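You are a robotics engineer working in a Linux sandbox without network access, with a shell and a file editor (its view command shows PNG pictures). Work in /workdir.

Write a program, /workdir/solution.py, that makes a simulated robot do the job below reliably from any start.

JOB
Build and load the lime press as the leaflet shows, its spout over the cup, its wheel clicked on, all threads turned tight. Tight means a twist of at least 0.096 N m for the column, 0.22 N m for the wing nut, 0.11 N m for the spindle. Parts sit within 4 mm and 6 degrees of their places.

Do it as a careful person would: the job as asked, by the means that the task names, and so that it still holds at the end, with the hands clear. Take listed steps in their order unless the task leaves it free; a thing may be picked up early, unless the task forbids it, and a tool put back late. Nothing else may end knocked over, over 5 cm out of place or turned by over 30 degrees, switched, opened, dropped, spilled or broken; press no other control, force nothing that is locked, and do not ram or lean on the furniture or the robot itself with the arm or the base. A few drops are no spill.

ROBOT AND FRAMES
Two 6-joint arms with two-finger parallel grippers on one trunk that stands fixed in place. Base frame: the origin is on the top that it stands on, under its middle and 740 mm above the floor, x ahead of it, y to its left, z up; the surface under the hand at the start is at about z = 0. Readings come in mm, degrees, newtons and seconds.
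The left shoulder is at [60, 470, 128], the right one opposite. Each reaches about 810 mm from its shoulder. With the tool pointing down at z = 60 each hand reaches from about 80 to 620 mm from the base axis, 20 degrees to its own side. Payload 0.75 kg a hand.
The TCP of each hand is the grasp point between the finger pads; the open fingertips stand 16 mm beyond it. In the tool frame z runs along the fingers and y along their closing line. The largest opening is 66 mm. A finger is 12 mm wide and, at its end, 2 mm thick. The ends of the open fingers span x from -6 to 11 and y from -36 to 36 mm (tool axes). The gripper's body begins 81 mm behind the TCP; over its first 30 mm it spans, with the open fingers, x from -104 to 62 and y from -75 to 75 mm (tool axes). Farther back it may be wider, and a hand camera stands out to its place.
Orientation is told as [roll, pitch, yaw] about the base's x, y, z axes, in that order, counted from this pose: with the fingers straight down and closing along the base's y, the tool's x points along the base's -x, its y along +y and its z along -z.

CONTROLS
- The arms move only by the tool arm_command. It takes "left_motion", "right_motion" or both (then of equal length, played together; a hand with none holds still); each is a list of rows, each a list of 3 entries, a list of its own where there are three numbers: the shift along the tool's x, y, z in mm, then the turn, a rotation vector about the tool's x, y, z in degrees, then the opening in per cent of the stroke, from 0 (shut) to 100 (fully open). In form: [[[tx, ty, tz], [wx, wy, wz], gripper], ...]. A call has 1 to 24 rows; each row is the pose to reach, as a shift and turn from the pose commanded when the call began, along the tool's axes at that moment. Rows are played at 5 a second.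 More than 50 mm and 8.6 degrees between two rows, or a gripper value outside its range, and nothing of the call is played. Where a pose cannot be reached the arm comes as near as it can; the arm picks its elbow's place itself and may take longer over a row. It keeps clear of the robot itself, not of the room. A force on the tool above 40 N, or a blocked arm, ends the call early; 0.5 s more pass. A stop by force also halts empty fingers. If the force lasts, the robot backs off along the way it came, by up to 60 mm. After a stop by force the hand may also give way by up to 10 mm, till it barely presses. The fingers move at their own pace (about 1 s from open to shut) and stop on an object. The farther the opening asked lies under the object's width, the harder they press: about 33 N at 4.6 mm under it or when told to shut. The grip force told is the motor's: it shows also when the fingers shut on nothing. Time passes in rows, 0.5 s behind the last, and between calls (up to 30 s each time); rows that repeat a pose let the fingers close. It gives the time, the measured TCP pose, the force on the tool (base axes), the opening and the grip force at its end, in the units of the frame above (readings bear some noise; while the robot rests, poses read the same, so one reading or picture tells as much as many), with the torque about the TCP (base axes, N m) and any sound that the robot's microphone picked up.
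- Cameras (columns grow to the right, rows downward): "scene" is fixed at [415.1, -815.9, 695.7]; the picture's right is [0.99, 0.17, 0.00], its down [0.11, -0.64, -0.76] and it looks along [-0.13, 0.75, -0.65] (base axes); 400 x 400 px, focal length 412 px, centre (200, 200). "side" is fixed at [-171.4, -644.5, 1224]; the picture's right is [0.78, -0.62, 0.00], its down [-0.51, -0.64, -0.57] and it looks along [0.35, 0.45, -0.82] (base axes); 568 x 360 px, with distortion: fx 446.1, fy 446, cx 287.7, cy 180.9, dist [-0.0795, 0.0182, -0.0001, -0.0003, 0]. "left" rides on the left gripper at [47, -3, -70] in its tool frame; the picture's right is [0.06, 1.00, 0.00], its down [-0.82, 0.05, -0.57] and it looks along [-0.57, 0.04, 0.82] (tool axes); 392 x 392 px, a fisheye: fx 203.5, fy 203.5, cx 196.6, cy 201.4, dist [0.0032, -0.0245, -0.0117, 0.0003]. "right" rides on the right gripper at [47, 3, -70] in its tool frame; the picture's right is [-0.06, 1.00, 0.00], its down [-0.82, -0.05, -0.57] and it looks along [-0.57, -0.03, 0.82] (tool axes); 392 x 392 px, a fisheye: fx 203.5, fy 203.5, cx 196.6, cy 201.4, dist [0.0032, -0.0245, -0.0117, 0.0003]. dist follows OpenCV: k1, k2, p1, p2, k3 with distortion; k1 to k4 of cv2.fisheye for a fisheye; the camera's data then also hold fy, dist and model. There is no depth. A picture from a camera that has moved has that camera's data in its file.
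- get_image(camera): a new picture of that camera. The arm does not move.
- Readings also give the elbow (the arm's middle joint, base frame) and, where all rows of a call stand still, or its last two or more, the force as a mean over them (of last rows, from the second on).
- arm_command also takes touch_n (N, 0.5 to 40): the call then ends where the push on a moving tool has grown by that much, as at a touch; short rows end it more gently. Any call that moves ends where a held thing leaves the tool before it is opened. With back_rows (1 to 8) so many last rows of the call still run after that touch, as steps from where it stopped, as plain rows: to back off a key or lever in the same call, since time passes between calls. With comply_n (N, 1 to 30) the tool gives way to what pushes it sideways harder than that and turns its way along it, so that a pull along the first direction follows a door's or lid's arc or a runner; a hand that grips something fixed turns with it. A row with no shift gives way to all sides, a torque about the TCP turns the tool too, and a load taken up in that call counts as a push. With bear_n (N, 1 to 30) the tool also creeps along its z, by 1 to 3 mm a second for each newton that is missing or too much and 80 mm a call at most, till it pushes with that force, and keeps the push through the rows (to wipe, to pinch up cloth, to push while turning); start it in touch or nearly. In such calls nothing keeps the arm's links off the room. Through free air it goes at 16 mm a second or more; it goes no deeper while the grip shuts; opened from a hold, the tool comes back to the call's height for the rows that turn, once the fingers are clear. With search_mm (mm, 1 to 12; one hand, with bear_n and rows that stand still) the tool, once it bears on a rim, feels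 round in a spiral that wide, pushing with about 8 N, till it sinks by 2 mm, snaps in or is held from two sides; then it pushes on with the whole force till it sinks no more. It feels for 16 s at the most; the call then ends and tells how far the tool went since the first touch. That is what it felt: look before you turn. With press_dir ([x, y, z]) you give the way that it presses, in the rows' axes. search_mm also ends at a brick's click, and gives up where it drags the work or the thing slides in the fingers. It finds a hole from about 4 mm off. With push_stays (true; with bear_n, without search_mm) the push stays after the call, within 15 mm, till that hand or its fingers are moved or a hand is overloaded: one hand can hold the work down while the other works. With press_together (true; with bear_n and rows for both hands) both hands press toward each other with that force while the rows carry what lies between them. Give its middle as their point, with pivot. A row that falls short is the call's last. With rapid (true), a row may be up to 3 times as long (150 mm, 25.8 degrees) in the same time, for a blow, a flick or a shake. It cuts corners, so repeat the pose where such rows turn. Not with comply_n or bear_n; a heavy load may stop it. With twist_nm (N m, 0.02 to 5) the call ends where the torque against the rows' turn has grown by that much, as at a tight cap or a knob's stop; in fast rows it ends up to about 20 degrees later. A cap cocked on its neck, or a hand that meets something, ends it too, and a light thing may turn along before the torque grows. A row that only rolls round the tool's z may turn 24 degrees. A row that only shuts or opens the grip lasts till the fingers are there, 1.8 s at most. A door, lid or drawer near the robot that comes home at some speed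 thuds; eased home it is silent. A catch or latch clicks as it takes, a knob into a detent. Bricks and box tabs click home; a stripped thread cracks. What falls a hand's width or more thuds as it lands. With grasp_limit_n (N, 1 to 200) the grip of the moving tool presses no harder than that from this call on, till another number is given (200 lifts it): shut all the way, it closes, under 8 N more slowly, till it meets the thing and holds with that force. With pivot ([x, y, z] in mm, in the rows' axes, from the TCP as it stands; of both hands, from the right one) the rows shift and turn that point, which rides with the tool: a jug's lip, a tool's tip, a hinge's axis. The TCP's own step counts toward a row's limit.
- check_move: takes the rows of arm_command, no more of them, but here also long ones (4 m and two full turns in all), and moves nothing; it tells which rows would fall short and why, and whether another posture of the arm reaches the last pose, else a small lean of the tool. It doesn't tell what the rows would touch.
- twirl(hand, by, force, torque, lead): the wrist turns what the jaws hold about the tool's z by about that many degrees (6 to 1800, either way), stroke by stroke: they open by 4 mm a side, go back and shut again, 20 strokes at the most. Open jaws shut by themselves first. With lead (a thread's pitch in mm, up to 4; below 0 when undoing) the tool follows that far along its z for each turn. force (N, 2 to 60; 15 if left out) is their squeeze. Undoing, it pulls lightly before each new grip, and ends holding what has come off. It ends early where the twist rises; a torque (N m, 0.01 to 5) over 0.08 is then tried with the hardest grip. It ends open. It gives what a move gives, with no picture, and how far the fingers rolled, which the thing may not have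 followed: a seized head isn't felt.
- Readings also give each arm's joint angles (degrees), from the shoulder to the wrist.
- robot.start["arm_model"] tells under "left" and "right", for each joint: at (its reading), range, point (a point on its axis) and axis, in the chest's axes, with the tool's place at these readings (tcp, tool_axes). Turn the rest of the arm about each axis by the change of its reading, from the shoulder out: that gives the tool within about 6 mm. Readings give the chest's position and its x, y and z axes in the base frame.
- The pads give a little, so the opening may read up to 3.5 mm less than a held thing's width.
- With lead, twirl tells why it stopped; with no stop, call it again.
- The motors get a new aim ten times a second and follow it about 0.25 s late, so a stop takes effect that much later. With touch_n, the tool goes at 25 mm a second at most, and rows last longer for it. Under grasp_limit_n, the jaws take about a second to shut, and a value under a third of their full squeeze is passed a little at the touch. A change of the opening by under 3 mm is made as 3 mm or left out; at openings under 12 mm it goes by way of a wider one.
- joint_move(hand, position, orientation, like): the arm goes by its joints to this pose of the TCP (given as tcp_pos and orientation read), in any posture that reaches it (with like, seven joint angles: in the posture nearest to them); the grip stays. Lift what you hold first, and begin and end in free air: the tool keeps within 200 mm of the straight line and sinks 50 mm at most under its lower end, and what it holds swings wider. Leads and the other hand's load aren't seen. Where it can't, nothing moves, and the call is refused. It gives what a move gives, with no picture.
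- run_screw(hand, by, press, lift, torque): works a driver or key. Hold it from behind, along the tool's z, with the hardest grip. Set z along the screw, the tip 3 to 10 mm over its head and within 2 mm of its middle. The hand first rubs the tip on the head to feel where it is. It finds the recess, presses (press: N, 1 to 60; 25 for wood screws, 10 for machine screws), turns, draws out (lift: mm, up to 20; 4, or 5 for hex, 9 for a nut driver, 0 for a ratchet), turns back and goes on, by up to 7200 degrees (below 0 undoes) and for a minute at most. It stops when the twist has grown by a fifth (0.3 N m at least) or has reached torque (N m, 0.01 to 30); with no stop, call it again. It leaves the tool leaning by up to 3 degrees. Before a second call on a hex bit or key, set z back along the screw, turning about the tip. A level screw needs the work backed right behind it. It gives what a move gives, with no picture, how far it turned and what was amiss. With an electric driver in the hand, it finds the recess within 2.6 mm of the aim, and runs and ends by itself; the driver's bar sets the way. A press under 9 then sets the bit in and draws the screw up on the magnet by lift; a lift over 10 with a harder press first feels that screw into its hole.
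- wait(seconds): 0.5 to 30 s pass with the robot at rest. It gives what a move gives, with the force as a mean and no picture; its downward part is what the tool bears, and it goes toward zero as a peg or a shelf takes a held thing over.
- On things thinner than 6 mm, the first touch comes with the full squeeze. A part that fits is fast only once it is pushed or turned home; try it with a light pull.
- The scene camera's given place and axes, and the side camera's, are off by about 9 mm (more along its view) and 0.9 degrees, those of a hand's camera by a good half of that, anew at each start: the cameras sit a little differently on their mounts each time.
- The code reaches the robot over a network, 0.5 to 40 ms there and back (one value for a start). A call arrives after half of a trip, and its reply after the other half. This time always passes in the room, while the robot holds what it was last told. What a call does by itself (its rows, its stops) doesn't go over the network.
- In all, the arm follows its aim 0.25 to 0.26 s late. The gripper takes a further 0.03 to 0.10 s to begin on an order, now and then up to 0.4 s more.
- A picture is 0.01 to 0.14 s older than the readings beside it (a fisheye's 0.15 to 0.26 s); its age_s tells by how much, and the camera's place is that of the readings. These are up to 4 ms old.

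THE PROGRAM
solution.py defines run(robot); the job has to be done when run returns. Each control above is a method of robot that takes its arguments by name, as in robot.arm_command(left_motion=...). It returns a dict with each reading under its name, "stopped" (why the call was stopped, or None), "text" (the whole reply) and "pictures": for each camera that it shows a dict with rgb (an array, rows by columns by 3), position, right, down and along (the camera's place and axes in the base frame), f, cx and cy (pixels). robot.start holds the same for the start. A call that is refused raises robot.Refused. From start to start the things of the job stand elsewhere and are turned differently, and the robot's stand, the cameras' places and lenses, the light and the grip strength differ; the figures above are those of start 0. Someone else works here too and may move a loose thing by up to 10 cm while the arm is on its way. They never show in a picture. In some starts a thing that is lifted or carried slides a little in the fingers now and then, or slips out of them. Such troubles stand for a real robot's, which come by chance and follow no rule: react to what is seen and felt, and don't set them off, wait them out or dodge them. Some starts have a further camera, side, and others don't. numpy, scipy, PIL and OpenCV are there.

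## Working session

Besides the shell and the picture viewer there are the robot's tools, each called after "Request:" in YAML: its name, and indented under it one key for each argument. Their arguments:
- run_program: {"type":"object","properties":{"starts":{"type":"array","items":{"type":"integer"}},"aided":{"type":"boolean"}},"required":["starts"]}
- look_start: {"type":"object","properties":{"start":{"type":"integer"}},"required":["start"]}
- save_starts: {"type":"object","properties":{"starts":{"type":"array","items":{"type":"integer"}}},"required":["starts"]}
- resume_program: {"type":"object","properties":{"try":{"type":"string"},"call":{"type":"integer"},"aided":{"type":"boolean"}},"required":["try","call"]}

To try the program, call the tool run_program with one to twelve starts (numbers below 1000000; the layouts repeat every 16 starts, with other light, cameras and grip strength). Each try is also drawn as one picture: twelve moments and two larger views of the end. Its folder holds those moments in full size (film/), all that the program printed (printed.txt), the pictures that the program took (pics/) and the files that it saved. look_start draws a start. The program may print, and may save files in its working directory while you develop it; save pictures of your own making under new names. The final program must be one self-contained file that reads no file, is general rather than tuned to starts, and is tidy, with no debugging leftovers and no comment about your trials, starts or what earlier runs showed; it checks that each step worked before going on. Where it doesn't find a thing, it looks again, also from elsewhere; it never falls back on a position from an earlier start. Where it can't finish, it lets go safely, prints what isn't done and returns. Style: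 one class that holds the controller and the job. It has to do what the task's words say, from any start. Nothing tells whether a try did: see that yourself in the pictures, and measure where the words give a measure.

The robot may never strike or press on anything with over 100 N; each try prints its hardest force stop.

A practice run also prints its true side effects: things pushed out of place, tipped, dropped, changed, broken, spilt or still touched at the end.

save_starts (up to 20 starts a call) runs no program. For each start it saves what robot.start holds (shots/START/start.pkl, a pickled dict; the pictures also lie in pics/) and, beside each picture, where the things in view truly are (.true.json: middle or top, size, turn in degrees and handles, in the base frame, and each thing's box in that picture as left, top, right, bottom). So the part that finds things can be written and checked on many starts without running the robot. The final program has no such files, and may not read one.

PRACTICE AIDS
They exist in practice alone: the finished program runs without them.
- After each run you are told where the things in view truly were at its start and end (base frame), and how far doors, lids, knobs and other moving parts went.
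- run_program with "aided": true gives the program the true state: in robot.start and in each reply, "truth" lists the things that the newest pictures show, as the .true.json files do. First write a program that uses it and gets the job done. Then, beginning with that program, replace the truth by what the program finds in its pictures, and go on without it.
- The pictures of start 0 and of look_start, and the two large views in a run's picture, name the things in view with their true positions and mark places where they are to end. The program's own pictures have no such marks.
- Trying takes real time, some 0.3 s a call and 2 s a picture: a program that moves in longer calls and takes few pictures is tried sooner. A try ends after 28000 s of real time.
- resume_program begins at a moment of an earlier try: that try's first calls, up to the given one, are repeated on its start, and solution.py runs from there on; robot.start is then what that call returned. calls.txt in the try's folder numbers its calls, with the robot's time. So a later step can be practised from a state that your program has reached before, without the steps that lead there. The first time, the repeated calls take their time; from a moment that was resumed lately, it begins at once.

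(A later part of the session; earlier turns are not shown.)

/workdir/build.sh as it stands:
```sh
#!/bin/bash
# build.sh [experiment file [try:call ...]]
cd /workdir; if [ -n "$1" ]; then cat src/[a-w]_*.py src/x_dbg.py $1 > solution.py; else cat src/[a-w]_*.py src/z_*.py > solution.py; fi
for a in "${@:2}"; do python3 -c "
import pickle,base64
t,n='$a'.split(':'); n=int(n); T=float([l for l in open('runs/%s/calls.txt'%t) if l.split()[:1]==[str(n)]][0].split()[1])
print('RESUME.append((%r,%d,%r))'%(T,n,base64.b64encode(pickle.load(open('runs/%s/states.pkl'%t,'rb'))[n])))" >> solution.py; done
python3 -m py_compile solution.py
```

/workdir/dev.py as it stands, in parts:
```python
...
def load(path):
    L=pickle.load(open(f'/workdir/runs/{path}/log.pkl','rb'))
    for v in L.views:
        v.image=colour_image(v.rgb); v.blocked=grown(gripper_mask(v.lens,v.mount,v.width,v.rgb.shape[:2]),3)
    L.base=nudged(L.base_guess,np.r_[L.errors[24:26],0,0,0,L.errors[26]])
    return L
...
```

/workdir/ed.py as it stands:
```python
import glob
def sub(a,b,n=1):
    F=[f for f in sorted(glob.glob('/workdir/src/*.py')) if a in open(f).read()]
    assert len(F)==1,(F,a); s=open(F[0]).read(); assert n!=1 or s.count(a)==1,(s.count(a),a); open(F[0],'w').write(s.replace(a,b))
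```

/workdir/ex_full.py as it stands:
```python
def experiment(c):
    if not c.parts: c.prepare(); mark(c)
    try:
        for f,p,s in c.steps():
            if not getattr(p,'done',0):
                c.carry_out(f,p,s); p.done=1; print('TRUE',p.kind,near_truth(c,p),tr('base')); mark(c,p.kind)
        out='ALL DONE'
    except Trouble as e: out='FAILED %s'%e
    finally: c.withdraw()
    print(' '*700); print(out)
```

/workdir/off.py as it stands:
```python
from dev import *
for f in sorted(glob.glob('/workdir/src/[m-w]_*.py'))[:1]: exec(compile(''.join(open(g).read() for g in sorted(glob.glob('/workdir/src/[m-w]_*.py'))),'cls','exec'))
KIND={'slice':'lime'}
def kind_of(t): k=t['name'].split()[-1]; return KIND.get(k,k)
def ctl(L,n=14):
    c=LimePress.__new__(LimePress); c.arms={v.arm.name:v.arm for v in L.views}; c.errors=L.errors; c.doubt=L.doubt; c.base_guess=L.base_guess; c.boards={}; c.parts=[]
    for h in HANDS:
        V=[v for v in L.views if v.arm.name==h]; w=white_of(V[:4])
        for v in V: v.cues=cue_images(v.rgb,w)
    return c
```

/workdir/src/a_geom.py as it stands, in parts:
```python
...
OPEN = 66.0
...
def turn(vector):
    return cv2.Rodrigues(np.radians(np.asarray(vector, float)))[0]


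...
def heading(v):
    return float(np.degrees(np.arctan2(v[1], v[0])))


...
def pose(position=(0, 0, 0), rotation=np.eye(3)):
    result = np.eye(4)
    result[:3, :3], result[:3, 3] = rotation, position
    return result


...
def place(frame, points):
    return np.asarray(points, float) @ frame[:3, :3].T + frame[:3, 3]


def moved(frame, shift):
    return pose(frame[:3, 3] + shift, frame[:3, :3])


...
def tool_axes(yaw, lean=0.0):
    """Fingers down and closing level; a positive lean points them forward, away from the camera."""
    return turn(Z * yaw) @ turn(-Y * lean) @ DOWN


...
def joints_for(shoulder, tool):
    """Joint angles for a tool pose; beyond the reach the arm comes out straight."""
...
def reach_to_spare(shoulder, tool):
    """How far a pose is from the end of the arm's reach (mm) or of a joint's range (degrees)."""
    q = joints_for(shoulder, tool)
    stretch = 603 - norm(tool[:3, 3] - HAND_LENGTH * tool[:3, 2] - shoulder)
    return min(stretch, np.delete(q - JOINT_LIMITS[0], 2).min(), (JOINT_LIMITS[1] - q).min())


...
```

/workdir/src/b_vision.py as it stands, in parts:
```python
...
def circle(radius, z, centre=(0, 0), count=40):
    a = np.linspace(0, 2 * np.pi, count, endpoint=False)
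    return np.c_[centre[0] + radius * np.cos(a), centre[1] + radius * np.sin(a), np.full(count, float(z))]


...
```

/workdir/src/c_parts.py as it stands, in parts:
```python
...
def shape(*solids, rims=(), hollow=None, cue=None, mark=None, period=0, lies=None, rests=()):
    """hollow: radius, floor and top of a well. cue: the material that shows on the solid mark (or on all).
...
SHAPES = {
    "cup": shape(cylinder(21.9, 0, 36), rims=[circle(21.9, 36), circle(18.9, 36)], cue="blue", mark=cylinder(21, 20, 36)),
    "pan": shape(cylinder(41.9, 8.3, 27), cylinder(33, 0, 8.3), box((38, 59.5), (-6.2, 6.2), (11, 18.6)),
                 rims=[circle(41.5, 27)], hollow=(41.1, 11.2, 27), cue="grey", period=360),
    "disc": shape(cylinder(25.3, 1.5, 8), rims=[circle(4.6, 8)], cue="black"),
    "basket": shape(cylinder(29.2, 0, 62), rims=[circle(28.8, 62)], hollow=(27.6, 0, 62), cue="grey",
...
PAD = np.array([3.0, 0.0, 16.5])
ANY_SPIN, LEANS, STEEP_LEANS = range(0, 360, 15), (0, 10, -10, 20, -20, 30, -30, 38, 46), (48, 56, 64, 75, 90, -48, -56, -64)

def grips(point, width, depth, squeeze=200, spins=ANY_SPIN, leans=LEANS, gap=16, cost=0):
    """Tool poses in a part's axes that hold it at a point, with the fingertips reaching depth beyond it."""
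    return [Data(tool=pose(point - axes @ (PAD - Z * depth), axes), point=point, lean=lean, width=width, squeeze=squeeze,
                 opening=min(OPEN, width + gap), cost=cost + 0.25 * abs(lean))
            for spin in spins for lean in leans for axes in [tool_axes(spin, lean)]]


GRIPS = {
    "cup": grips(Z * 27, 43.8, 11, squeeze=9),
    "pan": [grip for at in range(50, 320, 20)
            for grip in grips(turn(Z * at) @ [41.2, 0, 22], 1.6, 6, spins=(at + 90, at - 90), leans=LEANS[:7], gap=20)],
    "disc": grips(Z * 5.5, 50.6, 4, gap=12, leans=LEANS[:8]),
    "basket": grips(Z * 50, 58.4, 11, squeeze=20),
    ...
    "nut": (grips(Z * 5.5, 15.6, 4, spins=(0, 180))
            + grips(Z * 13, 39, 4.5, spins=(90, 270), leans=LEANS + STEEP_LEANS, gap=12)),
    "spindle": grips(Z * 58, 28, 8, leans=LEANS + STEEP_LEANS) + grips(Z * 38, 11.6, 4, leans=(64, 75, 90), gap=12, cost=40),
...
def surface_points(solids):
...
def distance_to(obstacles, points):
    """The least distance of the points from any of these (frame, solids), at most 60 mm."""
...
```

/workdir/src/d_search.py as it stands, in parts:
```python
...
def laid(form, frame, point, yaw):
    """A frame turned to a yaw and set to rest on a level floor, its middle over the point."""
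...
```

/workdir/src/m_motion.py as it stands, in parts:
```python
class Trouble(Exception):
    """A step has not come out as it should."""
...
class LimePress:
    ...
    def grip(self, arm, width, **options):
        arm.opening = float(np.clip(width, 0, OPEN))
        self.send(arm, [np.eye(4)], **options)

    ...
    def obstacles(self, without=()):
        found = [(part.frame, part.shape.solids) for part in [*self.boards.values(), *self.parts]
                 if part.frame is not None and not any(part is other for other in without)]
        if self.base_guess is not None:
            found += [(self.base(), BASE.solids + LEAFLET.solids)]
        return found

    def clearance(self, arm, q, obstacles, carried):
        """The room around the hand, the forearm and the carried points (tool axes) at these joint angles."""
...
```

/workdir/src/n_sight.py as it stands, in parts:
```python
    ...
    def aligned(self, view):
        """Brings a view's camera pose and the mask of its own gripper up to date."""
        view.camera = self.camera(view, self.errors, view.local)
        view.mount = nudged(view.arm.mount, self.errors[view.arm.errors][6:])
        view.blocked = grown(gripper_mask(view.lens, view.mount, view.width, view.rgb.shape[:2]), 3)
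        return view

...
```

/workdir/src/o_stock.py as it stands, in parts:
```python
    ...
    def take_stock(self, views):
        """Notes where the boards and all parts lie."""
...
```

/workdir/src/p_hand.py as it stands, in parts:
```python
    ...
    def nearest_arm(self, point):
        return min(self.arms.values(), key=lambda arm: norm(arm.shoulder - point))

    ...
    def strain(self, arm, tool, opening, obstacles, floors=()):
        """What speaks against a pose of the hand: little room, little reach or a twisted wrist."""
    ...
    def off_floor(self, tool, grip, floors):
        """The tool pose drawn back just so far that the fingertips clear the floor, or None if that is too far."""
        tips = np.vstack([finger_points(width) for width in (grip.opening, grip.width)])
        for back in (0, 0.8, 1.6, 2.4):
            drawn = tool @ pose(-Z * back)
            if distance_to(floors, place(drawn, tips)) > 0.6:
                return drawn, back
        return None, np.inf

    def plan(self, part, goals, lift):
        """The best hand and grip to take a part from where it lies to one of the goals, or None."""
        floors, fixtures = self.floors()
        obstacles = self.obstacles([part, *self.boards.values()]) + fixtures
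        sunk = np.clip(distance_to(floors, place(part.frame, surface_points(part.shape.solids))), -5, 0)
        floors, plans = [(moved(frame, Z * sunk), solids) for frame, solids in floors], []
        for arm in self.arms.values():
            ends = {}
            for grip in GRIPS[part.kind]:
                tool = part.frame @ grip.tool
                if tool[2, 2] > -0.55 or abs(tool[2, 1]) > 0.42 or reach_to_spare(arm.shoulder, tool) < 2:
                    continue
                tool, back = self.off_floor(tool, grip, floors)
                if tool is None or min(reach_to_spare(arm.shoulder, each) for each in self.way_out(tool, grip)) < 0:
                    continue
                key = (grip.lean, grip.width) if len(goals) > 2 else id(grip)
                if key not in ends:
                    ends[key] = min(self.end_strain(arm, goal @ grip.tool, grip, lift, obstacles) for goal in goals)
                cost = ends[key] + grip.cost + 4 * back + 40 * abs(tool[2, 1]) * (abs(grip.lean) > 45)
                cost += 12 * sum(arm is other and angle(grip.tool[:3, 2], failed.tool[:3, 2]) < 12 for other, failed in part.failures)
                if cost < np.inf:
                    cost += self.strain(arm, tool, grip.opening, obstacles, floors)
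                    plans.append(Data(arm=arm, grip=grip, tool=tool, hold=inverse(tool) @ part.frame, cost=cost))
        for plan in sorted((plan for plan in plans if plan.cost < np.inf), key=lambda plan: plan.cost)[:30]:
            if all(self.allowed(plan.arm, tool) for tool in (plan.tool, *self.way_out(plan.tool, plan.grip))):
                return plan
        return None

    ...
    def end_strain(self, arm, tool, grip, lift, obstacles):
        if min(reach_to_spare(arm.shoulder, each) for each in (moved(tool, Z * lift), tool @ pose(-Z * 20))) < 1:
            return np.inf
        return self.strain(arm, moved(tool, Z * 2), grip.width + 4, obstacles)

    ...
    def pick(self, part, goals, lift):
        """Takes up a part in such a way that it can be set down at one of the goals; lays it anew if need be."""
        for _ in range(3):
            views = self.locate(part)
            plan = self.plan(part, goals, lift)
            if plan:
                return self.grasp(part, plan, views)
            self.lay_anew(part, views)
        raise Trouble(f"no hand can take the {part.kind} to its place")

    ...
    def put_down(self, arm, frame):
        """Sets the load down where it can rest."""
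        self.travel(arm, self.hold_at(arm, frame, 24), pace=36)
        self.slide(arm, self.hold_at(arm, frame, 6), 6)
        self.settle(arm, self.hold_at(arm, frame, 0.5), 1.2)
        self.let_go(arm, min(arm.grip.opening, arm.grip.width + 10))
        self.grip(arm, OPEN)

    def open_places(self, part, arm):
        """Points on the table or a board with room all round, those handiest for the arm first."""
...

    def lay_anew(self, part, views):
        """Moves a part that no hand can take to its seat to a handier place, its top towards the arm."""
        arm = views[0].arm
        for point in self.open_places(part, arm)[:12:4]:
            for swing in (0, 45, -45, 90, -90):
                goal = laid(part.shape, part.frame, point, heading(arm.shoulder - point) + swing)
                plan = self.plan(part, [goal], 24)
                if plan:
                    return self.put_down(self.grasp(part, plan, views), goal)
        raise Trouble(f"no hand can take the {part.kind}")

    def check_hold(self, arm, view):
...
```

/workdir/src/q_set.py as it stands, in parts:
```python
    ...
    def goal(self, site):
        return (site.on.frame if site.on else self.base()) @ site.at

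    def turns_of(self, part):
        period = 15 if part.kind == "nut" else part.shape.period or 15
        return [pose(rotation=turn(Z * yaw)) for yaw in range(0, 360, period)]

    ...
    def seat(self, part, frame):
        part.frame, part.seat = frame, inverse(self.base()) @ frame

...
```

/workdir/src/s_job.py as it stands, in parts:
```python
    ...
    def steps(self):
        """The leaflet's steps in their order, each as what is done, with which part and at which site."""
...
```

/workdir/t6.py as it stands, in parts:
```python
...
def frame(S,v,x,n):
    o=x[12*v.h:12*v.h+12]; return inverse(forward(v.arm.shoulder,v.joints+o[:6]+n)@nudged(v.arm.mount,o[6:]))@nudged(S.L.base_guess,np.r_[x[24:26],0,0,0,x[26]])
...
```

```bash
cd /workdir && cat > t22.py <<'E'
from off import *
import collections
LimePress.allowed=lambda *a:True
for s in map(int,sys.argv[1:]):
    L=load(f'008_start{s}' if s<12 else f'024_start{s}'); c=ctl(L); c.started=True; c.busy=None; c.reply={'left_grip_width':66,'right_grip_width':66}
    for a in c.arms.values(): a.load=None
    c.take_stock([c.aligned(v) for v in L.views[:14]])
    for f,p,st in c.steps():
        if p.kind=='nut' and abs(p.frame[2,2])<0.6:
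            print(s,'nut',place(p.frame,p.shape.middle),'axis',p.frame[:3,2],'wing',p.frame[:3,0])
            part=p; floors,fixtures=c.floors(); obstacles=c.obstacles([part,*c.boards.values()])+fixtures
            sunk=np.clip(distance_to(floors,place(part.frame,surface_points(part.shape.solids))),-5,0); print('  sunk',sunk)
            floors=[(moved(fr,Z*sunk),so) for fr,so in floors]
            arm=c.arms['right']; goal=moved(c.goal(st),Z*st.release); goals=[goal@x for x in c.turns_of(p)]
            for g in GRIPS['nut']:
                tool=p.frame@g.tool
                if tool[2,2]>-0.55: continue
                t2,back=c.off_floor(tool,g,floors)
                print('   ',g.lean,g.width,'ty %.2f'%tool[2,1],'spare %.0f'%reach_to_spare(arm.shoulder,tool),joints_for(arm.shoulder,tool).round(),'back',back,'end %.0f'%min(c.end_strain(arm,x@g.tool,g,st.entry+12-st.release,obstacles) for x in goals),'strain',t2 is not None and '%.0f'%c.strain(arm,t2,g.opening,obstacles,floors), 'clear %.0f'%c.clearance(arm,joints_for(arm.shoulder,tool),obstacles+floors,np.zeros((0,3))))
        c.seat(p,c.goal(st))
E
python3 t22.py 0 4 11
```

```text
0 nut [ 195.7  -388.52    7.59] axis [-0.71 -0.7  -0.01] wing [ 0.7  -0.71 -0.  ]
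  sunk -0.2032403740829345
    -48 39 ty 0.00 spare -9 [ -29.  -45.  181.   60.   49. -117.] back inf end 7 strain False clear -27
    -56 39 ty 0.00 spare -5 [ -3. -48. 177.  46.  35. -82.] back inf end 7 strain False clear -5
    -64 39 ty 0.00 spare -0 [ 13. -44. 172.  27.  31. -52.] back inf end 7 strain False clear -5
    38 39 ty -0.00 spare -11 [-72.  -9. 183.  60.  55.   6.] back inf end 0 strain False clear -29
    46 39 ty -0.00 spare -10 [-44. -38. 182.  60.  54.  46.] back inf end 3 strain False clear -23
    48 39 ty -0.00 spare -10 [-36. -42. 182.  59.  51.  56.] back inf end 4 strain False clear -27
    56 39 ty -0.00 spare -6 [ -7. -48. 178.  47.  37.  93.] back inf end 6 strain False clear -10
    64 39 ty -0.00 spare -1 [ 10. -45. 173.  28.  32. 124.] back inf end 8 strain False clear -12
    75 39 ty -0.00 spare 5 [ 22. -36. 167.  10.  36. 151.] back inf end 9 strain False clear -20
    90 39 ty -0.00 spare 2 [ 30. -24. 157.   0.  46. 166.] back inf end 10 strain False clear 11
0 nut [ 394.27 -321.57   14.69] axis [ 0.75 -0.66  0.01] wing [ 0.66  0.75 -0.02]
  sunk -3.210520857452469
    -48 39 ty 0.02 spare 26 [   7.   31.   96.   29.   85. -142.] back 1.6 end 6 strain inf clear 6
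    -56 39 ty 0.02 spare 29 [  10.   27.   99.   25.   78. -139.] back 0.8 end 6 strain inf clear 18
    -64 39 ty 0.02 spare 33 [  13.   23.  103.   21.   72. -135.] back 0 end 6 strain 19 clear 22
    38 39 ty -0.02 spare 28 [ 5. 37. 91. 34. 93. 35.] back 0 end 1 strain inf clear -9
    46 39 ty -0.02 spare 33 [ 7. 33. 94. 30. 86. 37.] back 0 end 5 strain inf clear 1
    48 39 ty -0.02 spare 34 [ 7. 32. 95. 29. 85. 38.] back 0 end 5 strain inf clear 5
    56 39 ty -0.02 spare 39 [ 9. 27. 99. 25. 78. 41.] back 0 end 7 strain inf clear 19
    64 39 ty -0.02 spare 43 [ 12.  23. 102.  21.  72.  44.] back 0 end 8 strain inf clear 33
    75 39 ty -0.02 spare 46 [ 17.  19. 107.  13.  64.  52.] back 0 end 9 strain 13 clear 44
    90 39 ty -0.02 spare 36 [ 24.  14. 113.  -1.  54.  66.] back 0 end 10 strain 5 clear 55
4 nut [ 200.27 -266.15    4.94] axis [-0.48  0.88  0.01] wing [-0.88 -0.48 -0.06]
  sunk -2.855887552856127
    -48 39 ty 0.06 spare 10 [ 79.  16. 125. -28.  74. 158.] back inf end 8 strain False clear 26
    -56 39 ty 0.06 spare 14 [ 76.  11. 128. -26.  67. 154.] back inf end 8 strain False clear 40
    -64 39 ty 0.06 spare 18 [ 73.   6. 132. -23.  61. 150.] back inf end 8 strain False clear 53
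    38 39 ty -0.06 spare 39 [ 81.  24. 120. -30.  82. -18.] back inf end inf strain False clear -20
    46 39 ty -0.06 spare 46 [ 80.  19. 123. -29.  75. -21.] back inf end 0 strain False clear -1
    48 39 ty -0.06 spare 47 [ 79.  17. 124. -28.  74. -22.] back inf end 0 strain False clear 4
    56 39 ty -0.06 spare 44 [ 77.  12. 128. -26.  67. -25.] back inf end 4 strain False clear 24
    64 39 ty -0.06 spare 41 [ 73.   7. 131. -23.  60. -30.] back inf end 6 strain False clear 44
    75 39 ty -0.06 spare 34 [ 68.   1. 136. -17.  52. -39.] back inf end 9 strain False clear 60
    90 39 ty -0.06 spare 23 [ 58.  -6. 142.  -2.  41. -60.] back inf end 13 strain False clear 60
4 nut [424.67 -64.99   5.5 ] axis [ 0.48 -0.88 -0.01] wing [ 0.88  0.48 -0.04]
  sunk -2.291098197791597
    -48 39 ty 0.04 spare 21 [  33.   45.   72.   46.   69. -105.] back inf end 7 strain False clear 18
    -56 39 ty 0.04 spare 22 [ 35.  44.  71.  37.  68. -98.] back inf end 7 strain False clear 18
    -64 39 ty 0.04 spare 23 [ 38.  43.  68.  28.  69. -91.] back inf end 7 strain False clear 8
    38 39 ty -0.04 spare 19 [30. 47. 73. 56. 72. 67.] back inf end 1 strain False clear -21
    46 39 ty -0.04 spare 21 [32. 45. 73. 48. 70. 73.] back inf end 3 strain False clear -3
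    48 39 ty -0.04 spare 21 [32. 45. 72. 46. 69. 75.] back inf end 5 strain False clear -3
    56 39 ty -0.04 spare 22 [35. 44. 71. 37. 68. 81.] back inf end 7 strain False clear 15
    64 39 ty -0.04 spare 23 [38. 43. 69. 28. 68. 88.] back inf end 8 strain False clear 27
    75 39 ty -0.04 spare 22 [41. 44. 65. 16. 71. 98.] back inf end 9 strain False clear 31
    90 39 ty -0.04 spare 20 [ 47.  46.  58.   1.  78. 108.] back inf end 10 strain False clear 9
11 nut [ 388.3  -372.9    19.82] axis [-0.12 -0.99 -0.04] wing [ 0.99 -0.12 -0.07]
  sunk 0.0
    -48 39 ty 0.07 spare 41 [  -9.   14.  126.   54.   60. -127.] back 0 end 7 strain 8 clear 36
    -56 39 ty 0.07 spare 38 [  -5.   12.  125.   46.   56. -118.] back 0 end 7 strain 7 clear 50
    -64 39 ty 0.07 spare 35 [  -1.   10.  124.   37.   53. -107.] back 0 end 8 strain 6 clear 60
    38 39 ty -0.07 spare 45 [-14.  20. 127.  61.  66.  41.] back 0 end 0 strain inf clear -13
    46 39 ty -0.07 spare 43 [-11.  16. 126.  55.  61.  49.] back 0 end 0 strain 19 clear 7
    48 39 ty -0.07 spare 42 [-10.  15. 126.  54.  60.  52.] back 0 end 1 strain 14 clear 12
    56 39 ty -0.07 spare 38 [ -6.  12. 125.  46.  56.  61.] back 0 end 6 strain 5 clear 32
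    64 39 ty -0.07 spare 35 [ -2.  10. 124.  37.  53.  72.] back 0 end 7 strain 5 clear 51
    75 39 ty -0.07 spare 34 [  5.   9. 122.  23.  52.  88.] back 0 end 9 strain 5 clear 60
    90 39 ty -0.07 spare 37 [ 13.  10. 117.   4.  55. 108.] back 0 end 12 strain 5 clear 60
11 nut [ 226.5  -306.24    6.09] axis [-0.33 -0.94 -0.06] wing [ 0.92 -0.34  0.2 ]
  sunk -1.49866323541778
    -48 39 ty -0.20 spare -3 [  20.  -14.  173.  121.   32. -171.] back inf end 6 strain False clear 2
    -56 39 ty -0.20 spare -2 [  31.  -20.  170.  109.   16. -148.] back inf end 6 strain False clear 13
    -64 39 ty -0.20 spare -10 [ 39. -22. 165.  47.   8. -79.] back inf end 7 strain False clear 23
    38 39 ty 0.20 spare -3 [  2.   5. 175. 121.  57. -14.] back inf end 1 strain False clear -32
    46 39 ty 0.20 spare -2 [ 14.  -9. 174. 122.  39.   2.] back inf end 4 strain False clear -13
    48 39 ty 0.20 spare -2 [ 17. -12. 174. 122.  34.   6.] back inf end 5 strain False clear -8
    56 39 ty 0.20 spare -0 [ 29. -20. 170. 111.  18.  28.] back inf end 7 strain False clear -5
    64 39 ty 0.20 spare -9 [ 37. -22. 166.  54.   9.  92.] back inf end 8 strain False clear -5
    75 39 ty 0.20 spare 1 [ 46. -19. 159.  -7.  19. 161.] back inf end 9 strain False clear -5
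    90 39 ty 0.20 spare -7 [ 53. -12. 149. -16.  37. 175.] back inf end 10 strain False clear 10
```

```bash
cd /workdir && python3 - <<'E'
from ed import sub
sub('''def grips(point, width, depth, squeeze=200, spins=ANY_SPIN, leans=LEANS, gap=16, cost=0):
    """Tool poses in a part's axes that hold it at a point, with the fingertips reaching depth beyond it."""
    return [Data(tool=pose(point - axes @ (PAD - Z * depth), axes), point=point, lean=lean, width=width, squeeze=squeeze,
                 opening=min(OPEN, width + gap), cost=cost + 0.25 * abs(lean))
            for spin in spins for lean in leans for axes in [tool_axes(spin, lean)]]
''','''def grips(point, width, depth, squeeze=200, spins=ANY_SPIN, leans=LEANS, gap=16, cost=0, side=0):
    """Tool poses in a part's axes that hold it at a point, with the fingertips reaching depth beyond it.

    With a side of 90 or -90 the fingers close along the part's own axis.
    """
    return [Data(tool=pose(point - axes @ (PAD - Z * depth), axes), point=point, lean=lean, width=width, squeeze=squeeze,
                 opening=min(OPEN, width + gap), cost=cost + 0.25 * abs(lean))
            for spin in spins for lean in leans for axes in [turn(X * side) @ tool_axes(spin, lean)]]
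''')
sub('''            + grips(Z * 13, 39, 4.5, spins=(90, 270), leans=LEANS + STEEP_LEANS, gap=12)),''',
'''            + grips(Z * 13, 39, 4.5, spins=(90, 270), leans=LEANS + STEEP_LEANS + (105, 120, -75, -90, -105, -120), gap=12)
            + [grip for side in (90, -90) for grip in grips(Z * 4.8, 9.6, 4.5, spins=(0, 180), leans=LEANS[:5], gap=12, side=side)]),''')
sub('''        sunk = np.clip(distance_to(floors, place(part.frame, surface_points(part.shape.solids))), -5, 0)
''','''        surface = place(part.frame, surface_points(part.shape.solids))
        sunk = np.clip(min(distance_to([floor], surface) for floor in floors), -5, 0)
''')
sub('''        if min(reach_to_spare(arm.shoulder, each) for each in (moved(tool, Z * lift), tool @ pose(-Z * 20))) < 1:
            return np.inf''','''        spare = min(reach_to_spare(arm.shoulder, each) for each in (moved(tool, Z * lift), tool @ pose(-Z * 20)))
        if spare < 1 or abs(tool[2, 1]) > 0.45 or tool[2, 2] > 0.05:
            return np.inf''')
E
cat > t23.py <<'E'
from off import *
import json
LimePress.allowed=lambda *a:True
def true_nuts(s):
    seen={}
    for f in glob.glob(f'shots/{s}/pics/*.true.json'):
        d=json.load(open(f)); T=d['things'] if isinstance(d,dict) else d
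        for t in T:
            if 'nut' in t['name']: seen[tuple(t['centre'])]=t
    out=[]
    for t in seen.values():
        R=turn(Z*t['yaw'])@turn(X*t['tilt']); out.append(pose(np.array(t['centre'])-R@SHAPES['nut'].middle,R))
    return out
for s in map(int,sys.argv[1:]):
    try: L=load(f'008_start{s}' if s<12 else f'024_start{s}')
    except Exception as e: print(s,e); continue
    c=ctl(L); c.started=True; c.busy=None; c.reply={'left_grip_width':66,'right_grip_width':66}
    for a in c.arms.values(): a.load=None
    c.take_stock([c.aligned(v) for v in L.views[:14]]); out=[]
    for p,fr in zip([p for p in c.parts if p.kind=='nut'],true_nuts(s)): p.frame=fr
    for f,p,st in c.steps():
        if p.kind=='nut':
            t=time.time(); goal=moved(c.goal(st),Z*st.release)
            pl=c.plan(p,[goal@x for x in c.turns_of(p)],st.entry+12-st.release)
            if pl is None:
                arm=c.nearest_arm(p.frame[:3,3]); ok=None
                for point in c.open_places(p,arm)[:12:4]:
                    for sw in (0,45,-45,90,-90):
                        g=laid(p.shape,p.frame,point,heading(arm.shoulder-point)+sw); ok=c.plan(p,[g],24)
                        if ok: break
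                    if ok: break
                if ok: p.frame=g; pl=c.plan(p,[goal@x for x in c.turns_of(p)],st.entry+12-st.release)
                out.append('RELAY(%s %s)'%(ok and (ok.grip.lean,ok.grip.width,round(ok.cost)),point.round()))
            out.append('%s:%s'%(p.kind[:4],pl and '%s%d/%d w%d'%(pl.arm.name[0],pl.grip.lean,pl.cost,pl.grip.width))+('(%.0fs)'%(time.time()-t) if time.time()-t>4 else ''))
        c.seat(p,c.goal(st))
    print(s,' '.join(out),flush=True)
E
(python3 t23.py 0 1 2 4 5 6 7 & python3 t23.py 9 10 11 12 13 15; wait)
```

```text
0 nut:r-75/32 w39 nut:r-90/36 w39
9 nut:r20/10 w39 nut:r-20/10 w39
1 RELAY((20, 9.6, 13) [ 389. -499.    0.]) nut:r-75/30 w39 nut:r46/16 w39
10 nut:r10/8 w39 nut:r56/23 w39
2 nut:r20/9 w39 nut:r-90/31 w39
11 nut:r48/20 w39 RELAY((-10, 9.6, 15) [ 389. -499.    0.]) nut:r-75/30 w39
4 RELAY(None [ 398. -379.    0.]) nut:None RELAY((0, 9.6, 5) [ 389. -499.    0.]) nut:r-75/30 w39
12 [Errno 2] No such file or directory: '/workdir/runs/024_start12/log.pkl'
13 nut:r38/18 w39 nut:r56/24 w39
15 [Errno 2] No such file or directory: '/workdir/runs/024_start15/log.pkl'
5 nut:r-75/32 w39 nut:r10/6 w39
6 nut:r48/30 w39 nut:r10/6 w39
7 nut:r10/8 w39 nut:r48/23 w39
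```

```bash
cd /workdir && cat > t24.py <<'E'
exec(open('t23.py').read().split('for s in map')[0])
def table(c,p,goals,lift):
    part=p; floors,fixtures=c.floors(); obstacles=c.obstacles([part,*c.boards.values()])+fixtures
    arm=c.arms['right']
    print('nut',place(p.frame,p.shape.middle),'axis',p.frame[:3,2],'wing',p.frame[:3,0])
    for g in GRIPS['nut']:
        tool=p.frame@g.tool
        if tool[2,2]>-0.55: continue
        t2,back=c.off_floor(tool,g,floors)
        print('   ',g.lean,g.width,'spare %.0f'%reach_to_spare(arm.shoulder,tool),joints_for(arm.shoulder,tool).round(),'back',back,'end %.0f'%min(c.end_strain(arm,x@g.tool,g,lift,obstacles) for x in goals),'strain',t2 is not None and '%.0f'%c.strain(arm,t2,g.opening,obstacles,floors), 'clear %.0f'%c.clearance(arm,joints_for(arm.shoulder,tool),obstacles+floors,np.zeros((0,3))))
s=4
L=load(f'008_start{s}'); c=ctl(L); c.started=True; c.busy=None; c.reply={'left_grip_width':66,'right_grip_width':66}
for a in c.arms.values(): a.load=None
c.take_stock([c.aligned(v) for v in L.views[:14]])
print('tray',c.boards['tray'].frame[:3,3],heading(c.boards['tray'].frame[:3,0]))
for p,fr in zip([p for p in c.parts if p.kind=='nut'],true_nuts(s)): p.frame=fr
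for f,p,st in c.steps():
    if p.kind=='nut':
        goal=moved(c.goal(st),Z*st.release); goals=[goal@x for x in c.turns_of(p)]
        table(c,p,goals,st.entry+12-st.release)
        arm=c.arms['right']; pl=c.open_places(p,arm); print([x.round().tolist() for x in pl[:12]])
        p.frame=laid(p.shape,p.frame,pl[0],heading(arm.shoulder-pl[0])); table(c,p,goals,st.entry+12-st.release); break
    c.seat(p,c.goal(st))
E
python3 t24.py
```

```text
tray [ 363.49 -184.01   -0.1 ] -3.8039823846738035
nut [424. -58.   9.] axis [ 0.39 -0.92  0.09] wing [0.92 0.39 0.  ]
    -30 39 spare 22 [  30.   44.   80.   63.   66. -116.] back inf end inf strain False clear -2
    -48 39 spare 25 [ 35.  41.  77.  42.  61. -98.] back inf end 8 strain False clear 17
    -56 39 spare 26 [ 38.  40.  74.  32.  62. -89.] back inf end 8 strain False clear 6
    -64 39 spare 25 [ 41.  41.  70.  22.  64. -81.] back inf end 8 strain False clear -3
    -75 39 spare 23 [ 45.  43.  64.  10.  69. -71.] back inf end 8 strain False clear -4
    -90 39 spare 18 [ 50.  48.  53.  -5.  80. -62.] back inf end 12 strain False clear -5
    -105 39 spare 8 [ 55.  58.  38. -17.  95. -58.] back inf end inf strain False clear -5
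    -120 39 spare -11 [ 59.  74.  11. -31. 114. -62.] back inf end inf strain False clear -5
    30 39 spare 21 [30. 45. 80. 63. 66. 63.] back inf end inf strain False clear -23
    38 39 spare 24 [32. 42. 79. 54. 63. 71.] back inf end inf strain False clear -4
    46 39 spare 25 [34. 41. 78. 45. 61. 79.] back inf end 0 strain False clear 7
    48 39 spare 25 [35. 41. 77. 42. 61. 81.] back inf end 0 strain False clear 12
    56 39 spare 26 [38. 40. 74. 32. 62. 90.] back inf end 4 strain False clear 25
    64 39 spare 25 [40. 41. 71. 22. 64. 98.] back inf end 6 strain False clear 25
    75 39 spare 24 [ 44.  42.  65.  10.  69. 108.] back inf end 9 strain False clear 16
    90 39 spare 18 [ 50.  48.  55.  -5.  80. 118.] back inf end 13 strain False clear -3
    105 39 spare 9 [ 54.  57.  40. -17.  94. 122.] back inf end inf strain False clear -5
    120 39 spare -9 [ 58.  73.  11. -31. 114. 117.] back inf end inf strain False clear -2
    0 9.6 spare 16 [51. 50. 51. -4. 82. 28.] back inf end inf strain False clear -4
    10 9.6 spare 24 [ 52.  42.  66. -10.  66.  33.] back inf end inf strain False clear -4
    -10 9.6 spare 1 [ 49.  64.  24.  -0. 103.  26.] back inf end inf strain False clear 5
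    20 9.6 spare 30 [ 54.  36.  78. -18.  52.  40.] back 0 end inf strain inf clear -1
    -20 9.6 spare -29 [ 47.  72.  11.   4. 117.  27.] back inf end inf strain False clear -4
    0 9.6 spare 17 [  51.   48.   54.   -4.   80. -151.] back 0 end inf strain inf clear -3
    10 9.6 spare 6 [  49.   60.   31.   -0.  100. -153.] back 0 end inf strain inf clear -3
    -10 9.6 spare 21 [  53.   41.   68.  -10.   65. -147.] back 0 end inf strain inf clear -1
    20 9.6 spare -25 [  48.   71.   11.    4.  117. -153.] back 0 end inf strain inf clear -8
    -20 9.6 spare 29 [  55.   36.   80.  -19.   51. -139.] back 0 end inf strain inf clear -4
[[389.0, -499.0, 0.0], [390.0, -470.0, 0.0], [410.0, -470.0, 0.0], [389.0, -441.0, 0.0], [409.0, -439.0, 0.0], [385.0, -413.0, 0.0], [405.0, -409.0, 0.0], [379.0, -385.0, 0.0], [398.0, -379.0, 0.0], [261.0, -183.0, 10.0], [369.0, -497.0, 0.0], [370.0, -470.0, 0.0]]
nut [ 388.74 -498.76    7.84] axis [-1.    0.09  0.  ] wing [-0.09 -1.    0.  ]
    -48 39 spare -60 [  -5.   -3.  154. -180.   13. -180.] back 0.8 end 8 strain inf clear 29
    -56 39 spare -17 [ -5.  -4. 149.   0.   1.  -0.] back 0 end 8 strain inf clear 43
    -64 39 spare -4 [ -5.  -3. 143.  -0.  14.   0.] back 0 end 8 strain inf clear 53
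    -75 39 spare 12 [ -5.   1. 135.   0.  30.  -0.] back 0 end 8 strain 4 clear 60
    -90 39 spare 31 [ -5.   8. 122.   0.  49.  -0.] back 0 end 12 strain 0 clear 60
    -105 39 spare 48 [ -5.  18. 110.   0.  67.  -0.] back 0 end inf strain 0 clear 60
    -120 39 spare 37 [-5. 28. 98.  0. 84.  0.] back 0 end inf strain 0 clear 37
    38 39 spare -60 [ -5.   3. 161. 180.  36.   0.] back 0 end inf strain inf clear -17
    46 39 spare -60 [ -5.  -2. 157. 180.  19.   0.] back 0 end 0 strain inf clear 3
    48 39 spare -60 [ -5.  -3. 155. 180.  15.   0.] back 0 end 0 strain inf clear 8
    56 39 spare -60 [ -5.  -4. 150. 180.   0.   0.] back 0 end 4 strain inf clear 23
    64 39 spare -12 [ -5.  -3. 144.   0.  13. 180.] back 0 end 6 strain inf clear 32
    75 39 spare -12 [ -5.   0. 136.   0.  29. 180.] back 0 end 9 strain inf clear 49
    90 39 spare -12 [ -5.   7. 124.   0.  49. 180.] back 0 end 13 strain inf clear 60
    105 39 spare -12 [ -5.  17. 112.   0.  67. 180.] back 0 end inf strain inf clear 60
    120 39 spare -12 [ -5.  27.  99.   0.  84. 180.] back 0 end inf strain inf clear 49
    0 9.6 spare 32 [ -6.   9. 121.  -0.  50.  89.] back 0 end inf strain 4 clear 60
    10 9.6 spare 33 [  1.  10. 121. -13.  51. 104.] back 0 end inf strain 5 clear 60
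    -10 9.6 spare 33 [-12.  10. 121.  13.  51.  75.] back 0 end inf strain 4 clear 60
    20 9.6 spare 37 [  7.  12. 120. -24.  55. 117.] back 0 end inf strain 6 clear 60
    -20 9.6 spare 37 [-18.  12. 120.  24.  55.  62.] back 0 end inf strain 4 clear 60
    0 9.6 spare 32 [ -4.   9. 121.   0.  50. -89.] back 0 end inf strain 4 clear 60
    10 9.6 spare 33 [ -11.   10.  121.   13.   51. -104.] back 0 end inf strain 5 clear 60
    -10 9.6 spare 33 [  2.  10. 121. -13.  51. -75.] back 0 end inf strain 4 clear 60
    20 9.6 spare 37 [ -17.   12.  120.   24.   55. -117.] back 0 end inf strain 6 clear 60
    -20 9.6 spare 37 [  8.  12. 120. -24.  55. -62.] back 0 end inf strain 4 clear 59
```

```bash
cd /workdir && cat > t25.py <<'E'
import json,glob,numpy as np,cv2
ims=[]
for s in (0,1,2,4,9,10,11,12,13,15):
    seen={}
    for f in glob.glob(f'shots/{s}/pics/*.true.json'):
        d=json.load(open(f)); T=d['things'] if isinstance(d,dict) else d
        for t in T: seen[(t['name'],tuple(t['centre']))]=t
    im=np.full((330,330,3),255,np.uint8)
    def px(p): return (int((120-p[1])*0.5),int((620-p[0])*0.5))
    cv2.circle(im,px((60,-470)),50,(0,0,0),1)
    for t in seen.values():
        c=np.array(t['centre'][:2]); a=np.radians(t['yaw']); sz=np.array(t['size'][:2])/2
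        if t['tilt']>45: sz=np.array([t['size'][0],t['size'][2]])/2
        R=np.array([[np.cos(a),-np.sin(a)],[np.sin(a),np.cos(a)]])
        P=[px(c+R@(sz*k)) for k in ([1,1],[1,-1],[-1,-1],[-1,1])]
        cv2.polylines(im,[np.array(P)],True,(0,0,255) if 'nut' in t['name'] else (255,0,0) if 'spindle' in t['name'] else (90,90,90),1)
    cv2.putText(im,str(s),(3,320),0,.6,(0,0,0),1); ims.append(im)
    if s==4: print([(t['name'],t['centre'],t['yaw'],t['size']) for t in seen.values() if t['centre'][1]<0])
cv2.imwrite('v/lay.png',np.vstack([np.hstack(ims[:5]),np.hstack(ims[5:])]))
E
python3 t25.py
```

```text
[('red crossbar', [394.0, -181.0, 31.0], -93.0, [176.0, 30.0, 18.0]), ('washer', [333.0, -90.0, 22.0], -93.0, [22.0, 22.0, 3.0]), ('washer', [273.0, -87.0, 22.0], -93.0, [22.0, 22.0, 3.0]), ('column', [468.0, -99.0, 94.0], -93.0, [19.0, 19.0, 167.0]), ('wing nut', [424.0, -58.0, 9.0], 23.0, [39.0, 16.0, 21.0]), ('column', [465.0, -159.0, 94.0], -93.0, [19.0, 19.0, 167.0]), ('wing nut', [200.0, -265.0, 8.0], -157.0, [39.0, 16.0, 21.0]), ('spindle', [543.0, -168.0, 12.0], 80.0, [28.0, 28.0, 78.0])]
```

View /workdir/v/lay.png

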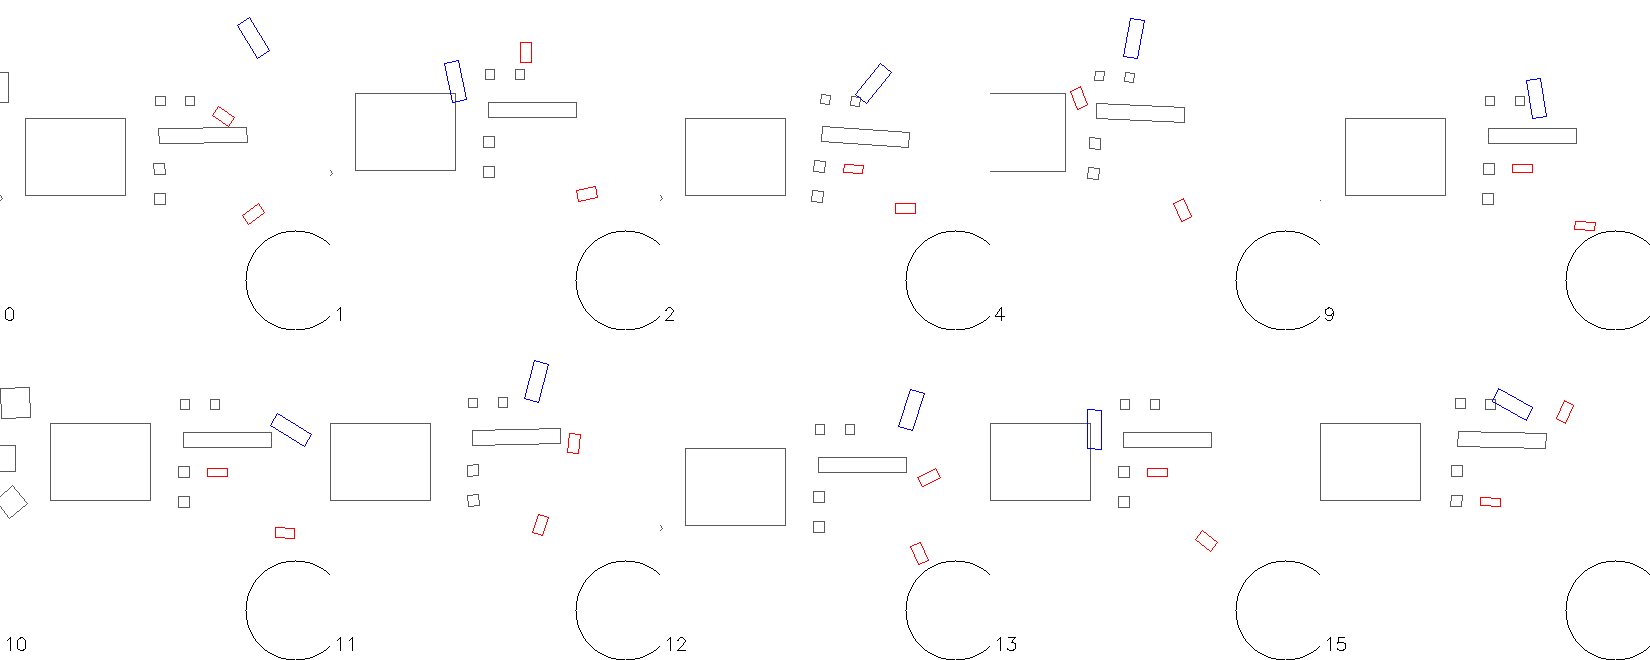

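```bash
cd /workdir && python3 - <<'E'
from ed import sub
sub('''                 opening=min(OPEN, width + gap), cost=cost + 0.25 * abs(lean))''','''                 depth=depth, opening=min(OPEN, width + gap), cost=cost + 0.25 * abs(lean))''')
sub('''            + [grip for side in (90, -90) for grip in grips(Z * 4.8, 9.6, 4.5, spins=(0, 180), leans=LEANS[:5], gap=12, side=side)]),''',
'''            + [grip for side in (90, -90) for depth in (4.5, -1)
               for grip in grips(Z * 4.8, 9.6, depth, spins=(0, 180), leans=range(-45, 46, 15), gap=12, cost=10 - 2 * depth, side=side)]),''')
sub('''        for back in (0, 0.8, 1.6, 2.4):''','''        for back in np.arange(0, max(2.5, 0.7 * grip.depth), 0.8):''')
sub('''            self.lay_anew(part, views)
''','''            self.lay_anew(part, views, goals, lift)
''')
sub('''    def lay_anew(self, part, views):
        """Moves a part that no hand can take to its seat to a handier place, its top towards the arm."""
        arm = views[0].arm
        for point in self.open_places(part, arm)[:12:4]:
            for swing in (0, 45, -45, 90, -90):
                goal = laid(part.shape, part.frame, point, heading(arm.shoulder - point) + swing)
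                plan = self.plan(part, [goal], 24)
                if plan:
                    return self.put_down(self.grasp(part, plan, views), goal)
        raise Trouble(f"no hand can take the {part.kind}")
''','''    def lay_anew(self, part, views, goals, lift):
        """Moves a part that no hand can take to its goals to a place from which one can."""
        source, arm, options = part.frame, views[0].arm, []
        for point, swing in itertools.product(self.open_places(part, arm)[:12:4], (0, 45, -45, 90, -90, 180)):
            part.frame = laid(part.shape, source, point, heading(point - arm.shoulder) + swing)
            onward = self.plan(part, goals, lift)
            options.append((onward.cost if onward else np.inf, part.frame))
        part.frame = source
        for _, goal in sorted(options, key=lambda option: option[0]):
            plan = self.plan(part, [goal], 24)
            if plan:
                return self.put_down(self.grasp(part, plan, views), goal)
        raise Trouble(f"no hand can take the {part.kind}")
''')
s=open('t23.py').read()
a=s.index("            if pl is None:"); b=s.index("            out.append('%s:%s'")
s=s[:a]+'''            if pl is None:
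                def grasp(part,plan,views): out.append('RELAY(%s %s %d)'%(plan.grip.lean,plan.grip.width,plan.cost))
                def put(arm,goal): p.frame=goal; out.append(str(goal[:3,3].round()))
                c.grasp,c.put_down=grasp,put
                try: c.lay_anew(p,[Data(arm=c.nearest_arm(p.frame[:3,3]))],[goal@x for x in c.turns_of(p)],st.entry+12-st.release)
                except Trouble as e: out.append(str(e))
                pl=c.plan(p,[goal@x for x in c.turns_of(p)],st.entry+12-st.release)
'''+s[b:]
open('t23.py','w').write(s)
E
(python3 t23.py 0 1 2 4  & python3 t23.py 9 10 11 13 5; wait)
```

```text
0 nut:r-75/32 w39 nut:r-90/36 w39
9 nut:r20/10 w39 nut:r-20/10 w39
1 RELAY(-15 9.6 15) [ 378. -498.    8.] nut:r56/19 w39 nut:r46/16 w39
10 nut:r10/8 w39 nut:r56/23 w39
2 nut:r20/9 w39 nut:r-90/31 w39
11 nut:r48/20 w39 RELAY(0 9.6 16) [ 378. -498.    8.] nut:r56/21 w39(5s)
13 nut:r38/18 w39 nut:r56/24 w39
4 no hand can take the nut nut:None RELAY(0 9.6 5) [ 378. -498.    8.] nut:r56/20 w39(5s)
5 nut:r-75/32 w39 nut:r10/6 w39
```

```bash
cd /workdir
./build.sh ex_full.py && (python3 -m pyflakes solution.py 2>&1 | head; python3 -m pylint --version 2>&1 | head -1)
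```

```text
python3.13: No module named pyflakes
python3.13: No module named pylint
```

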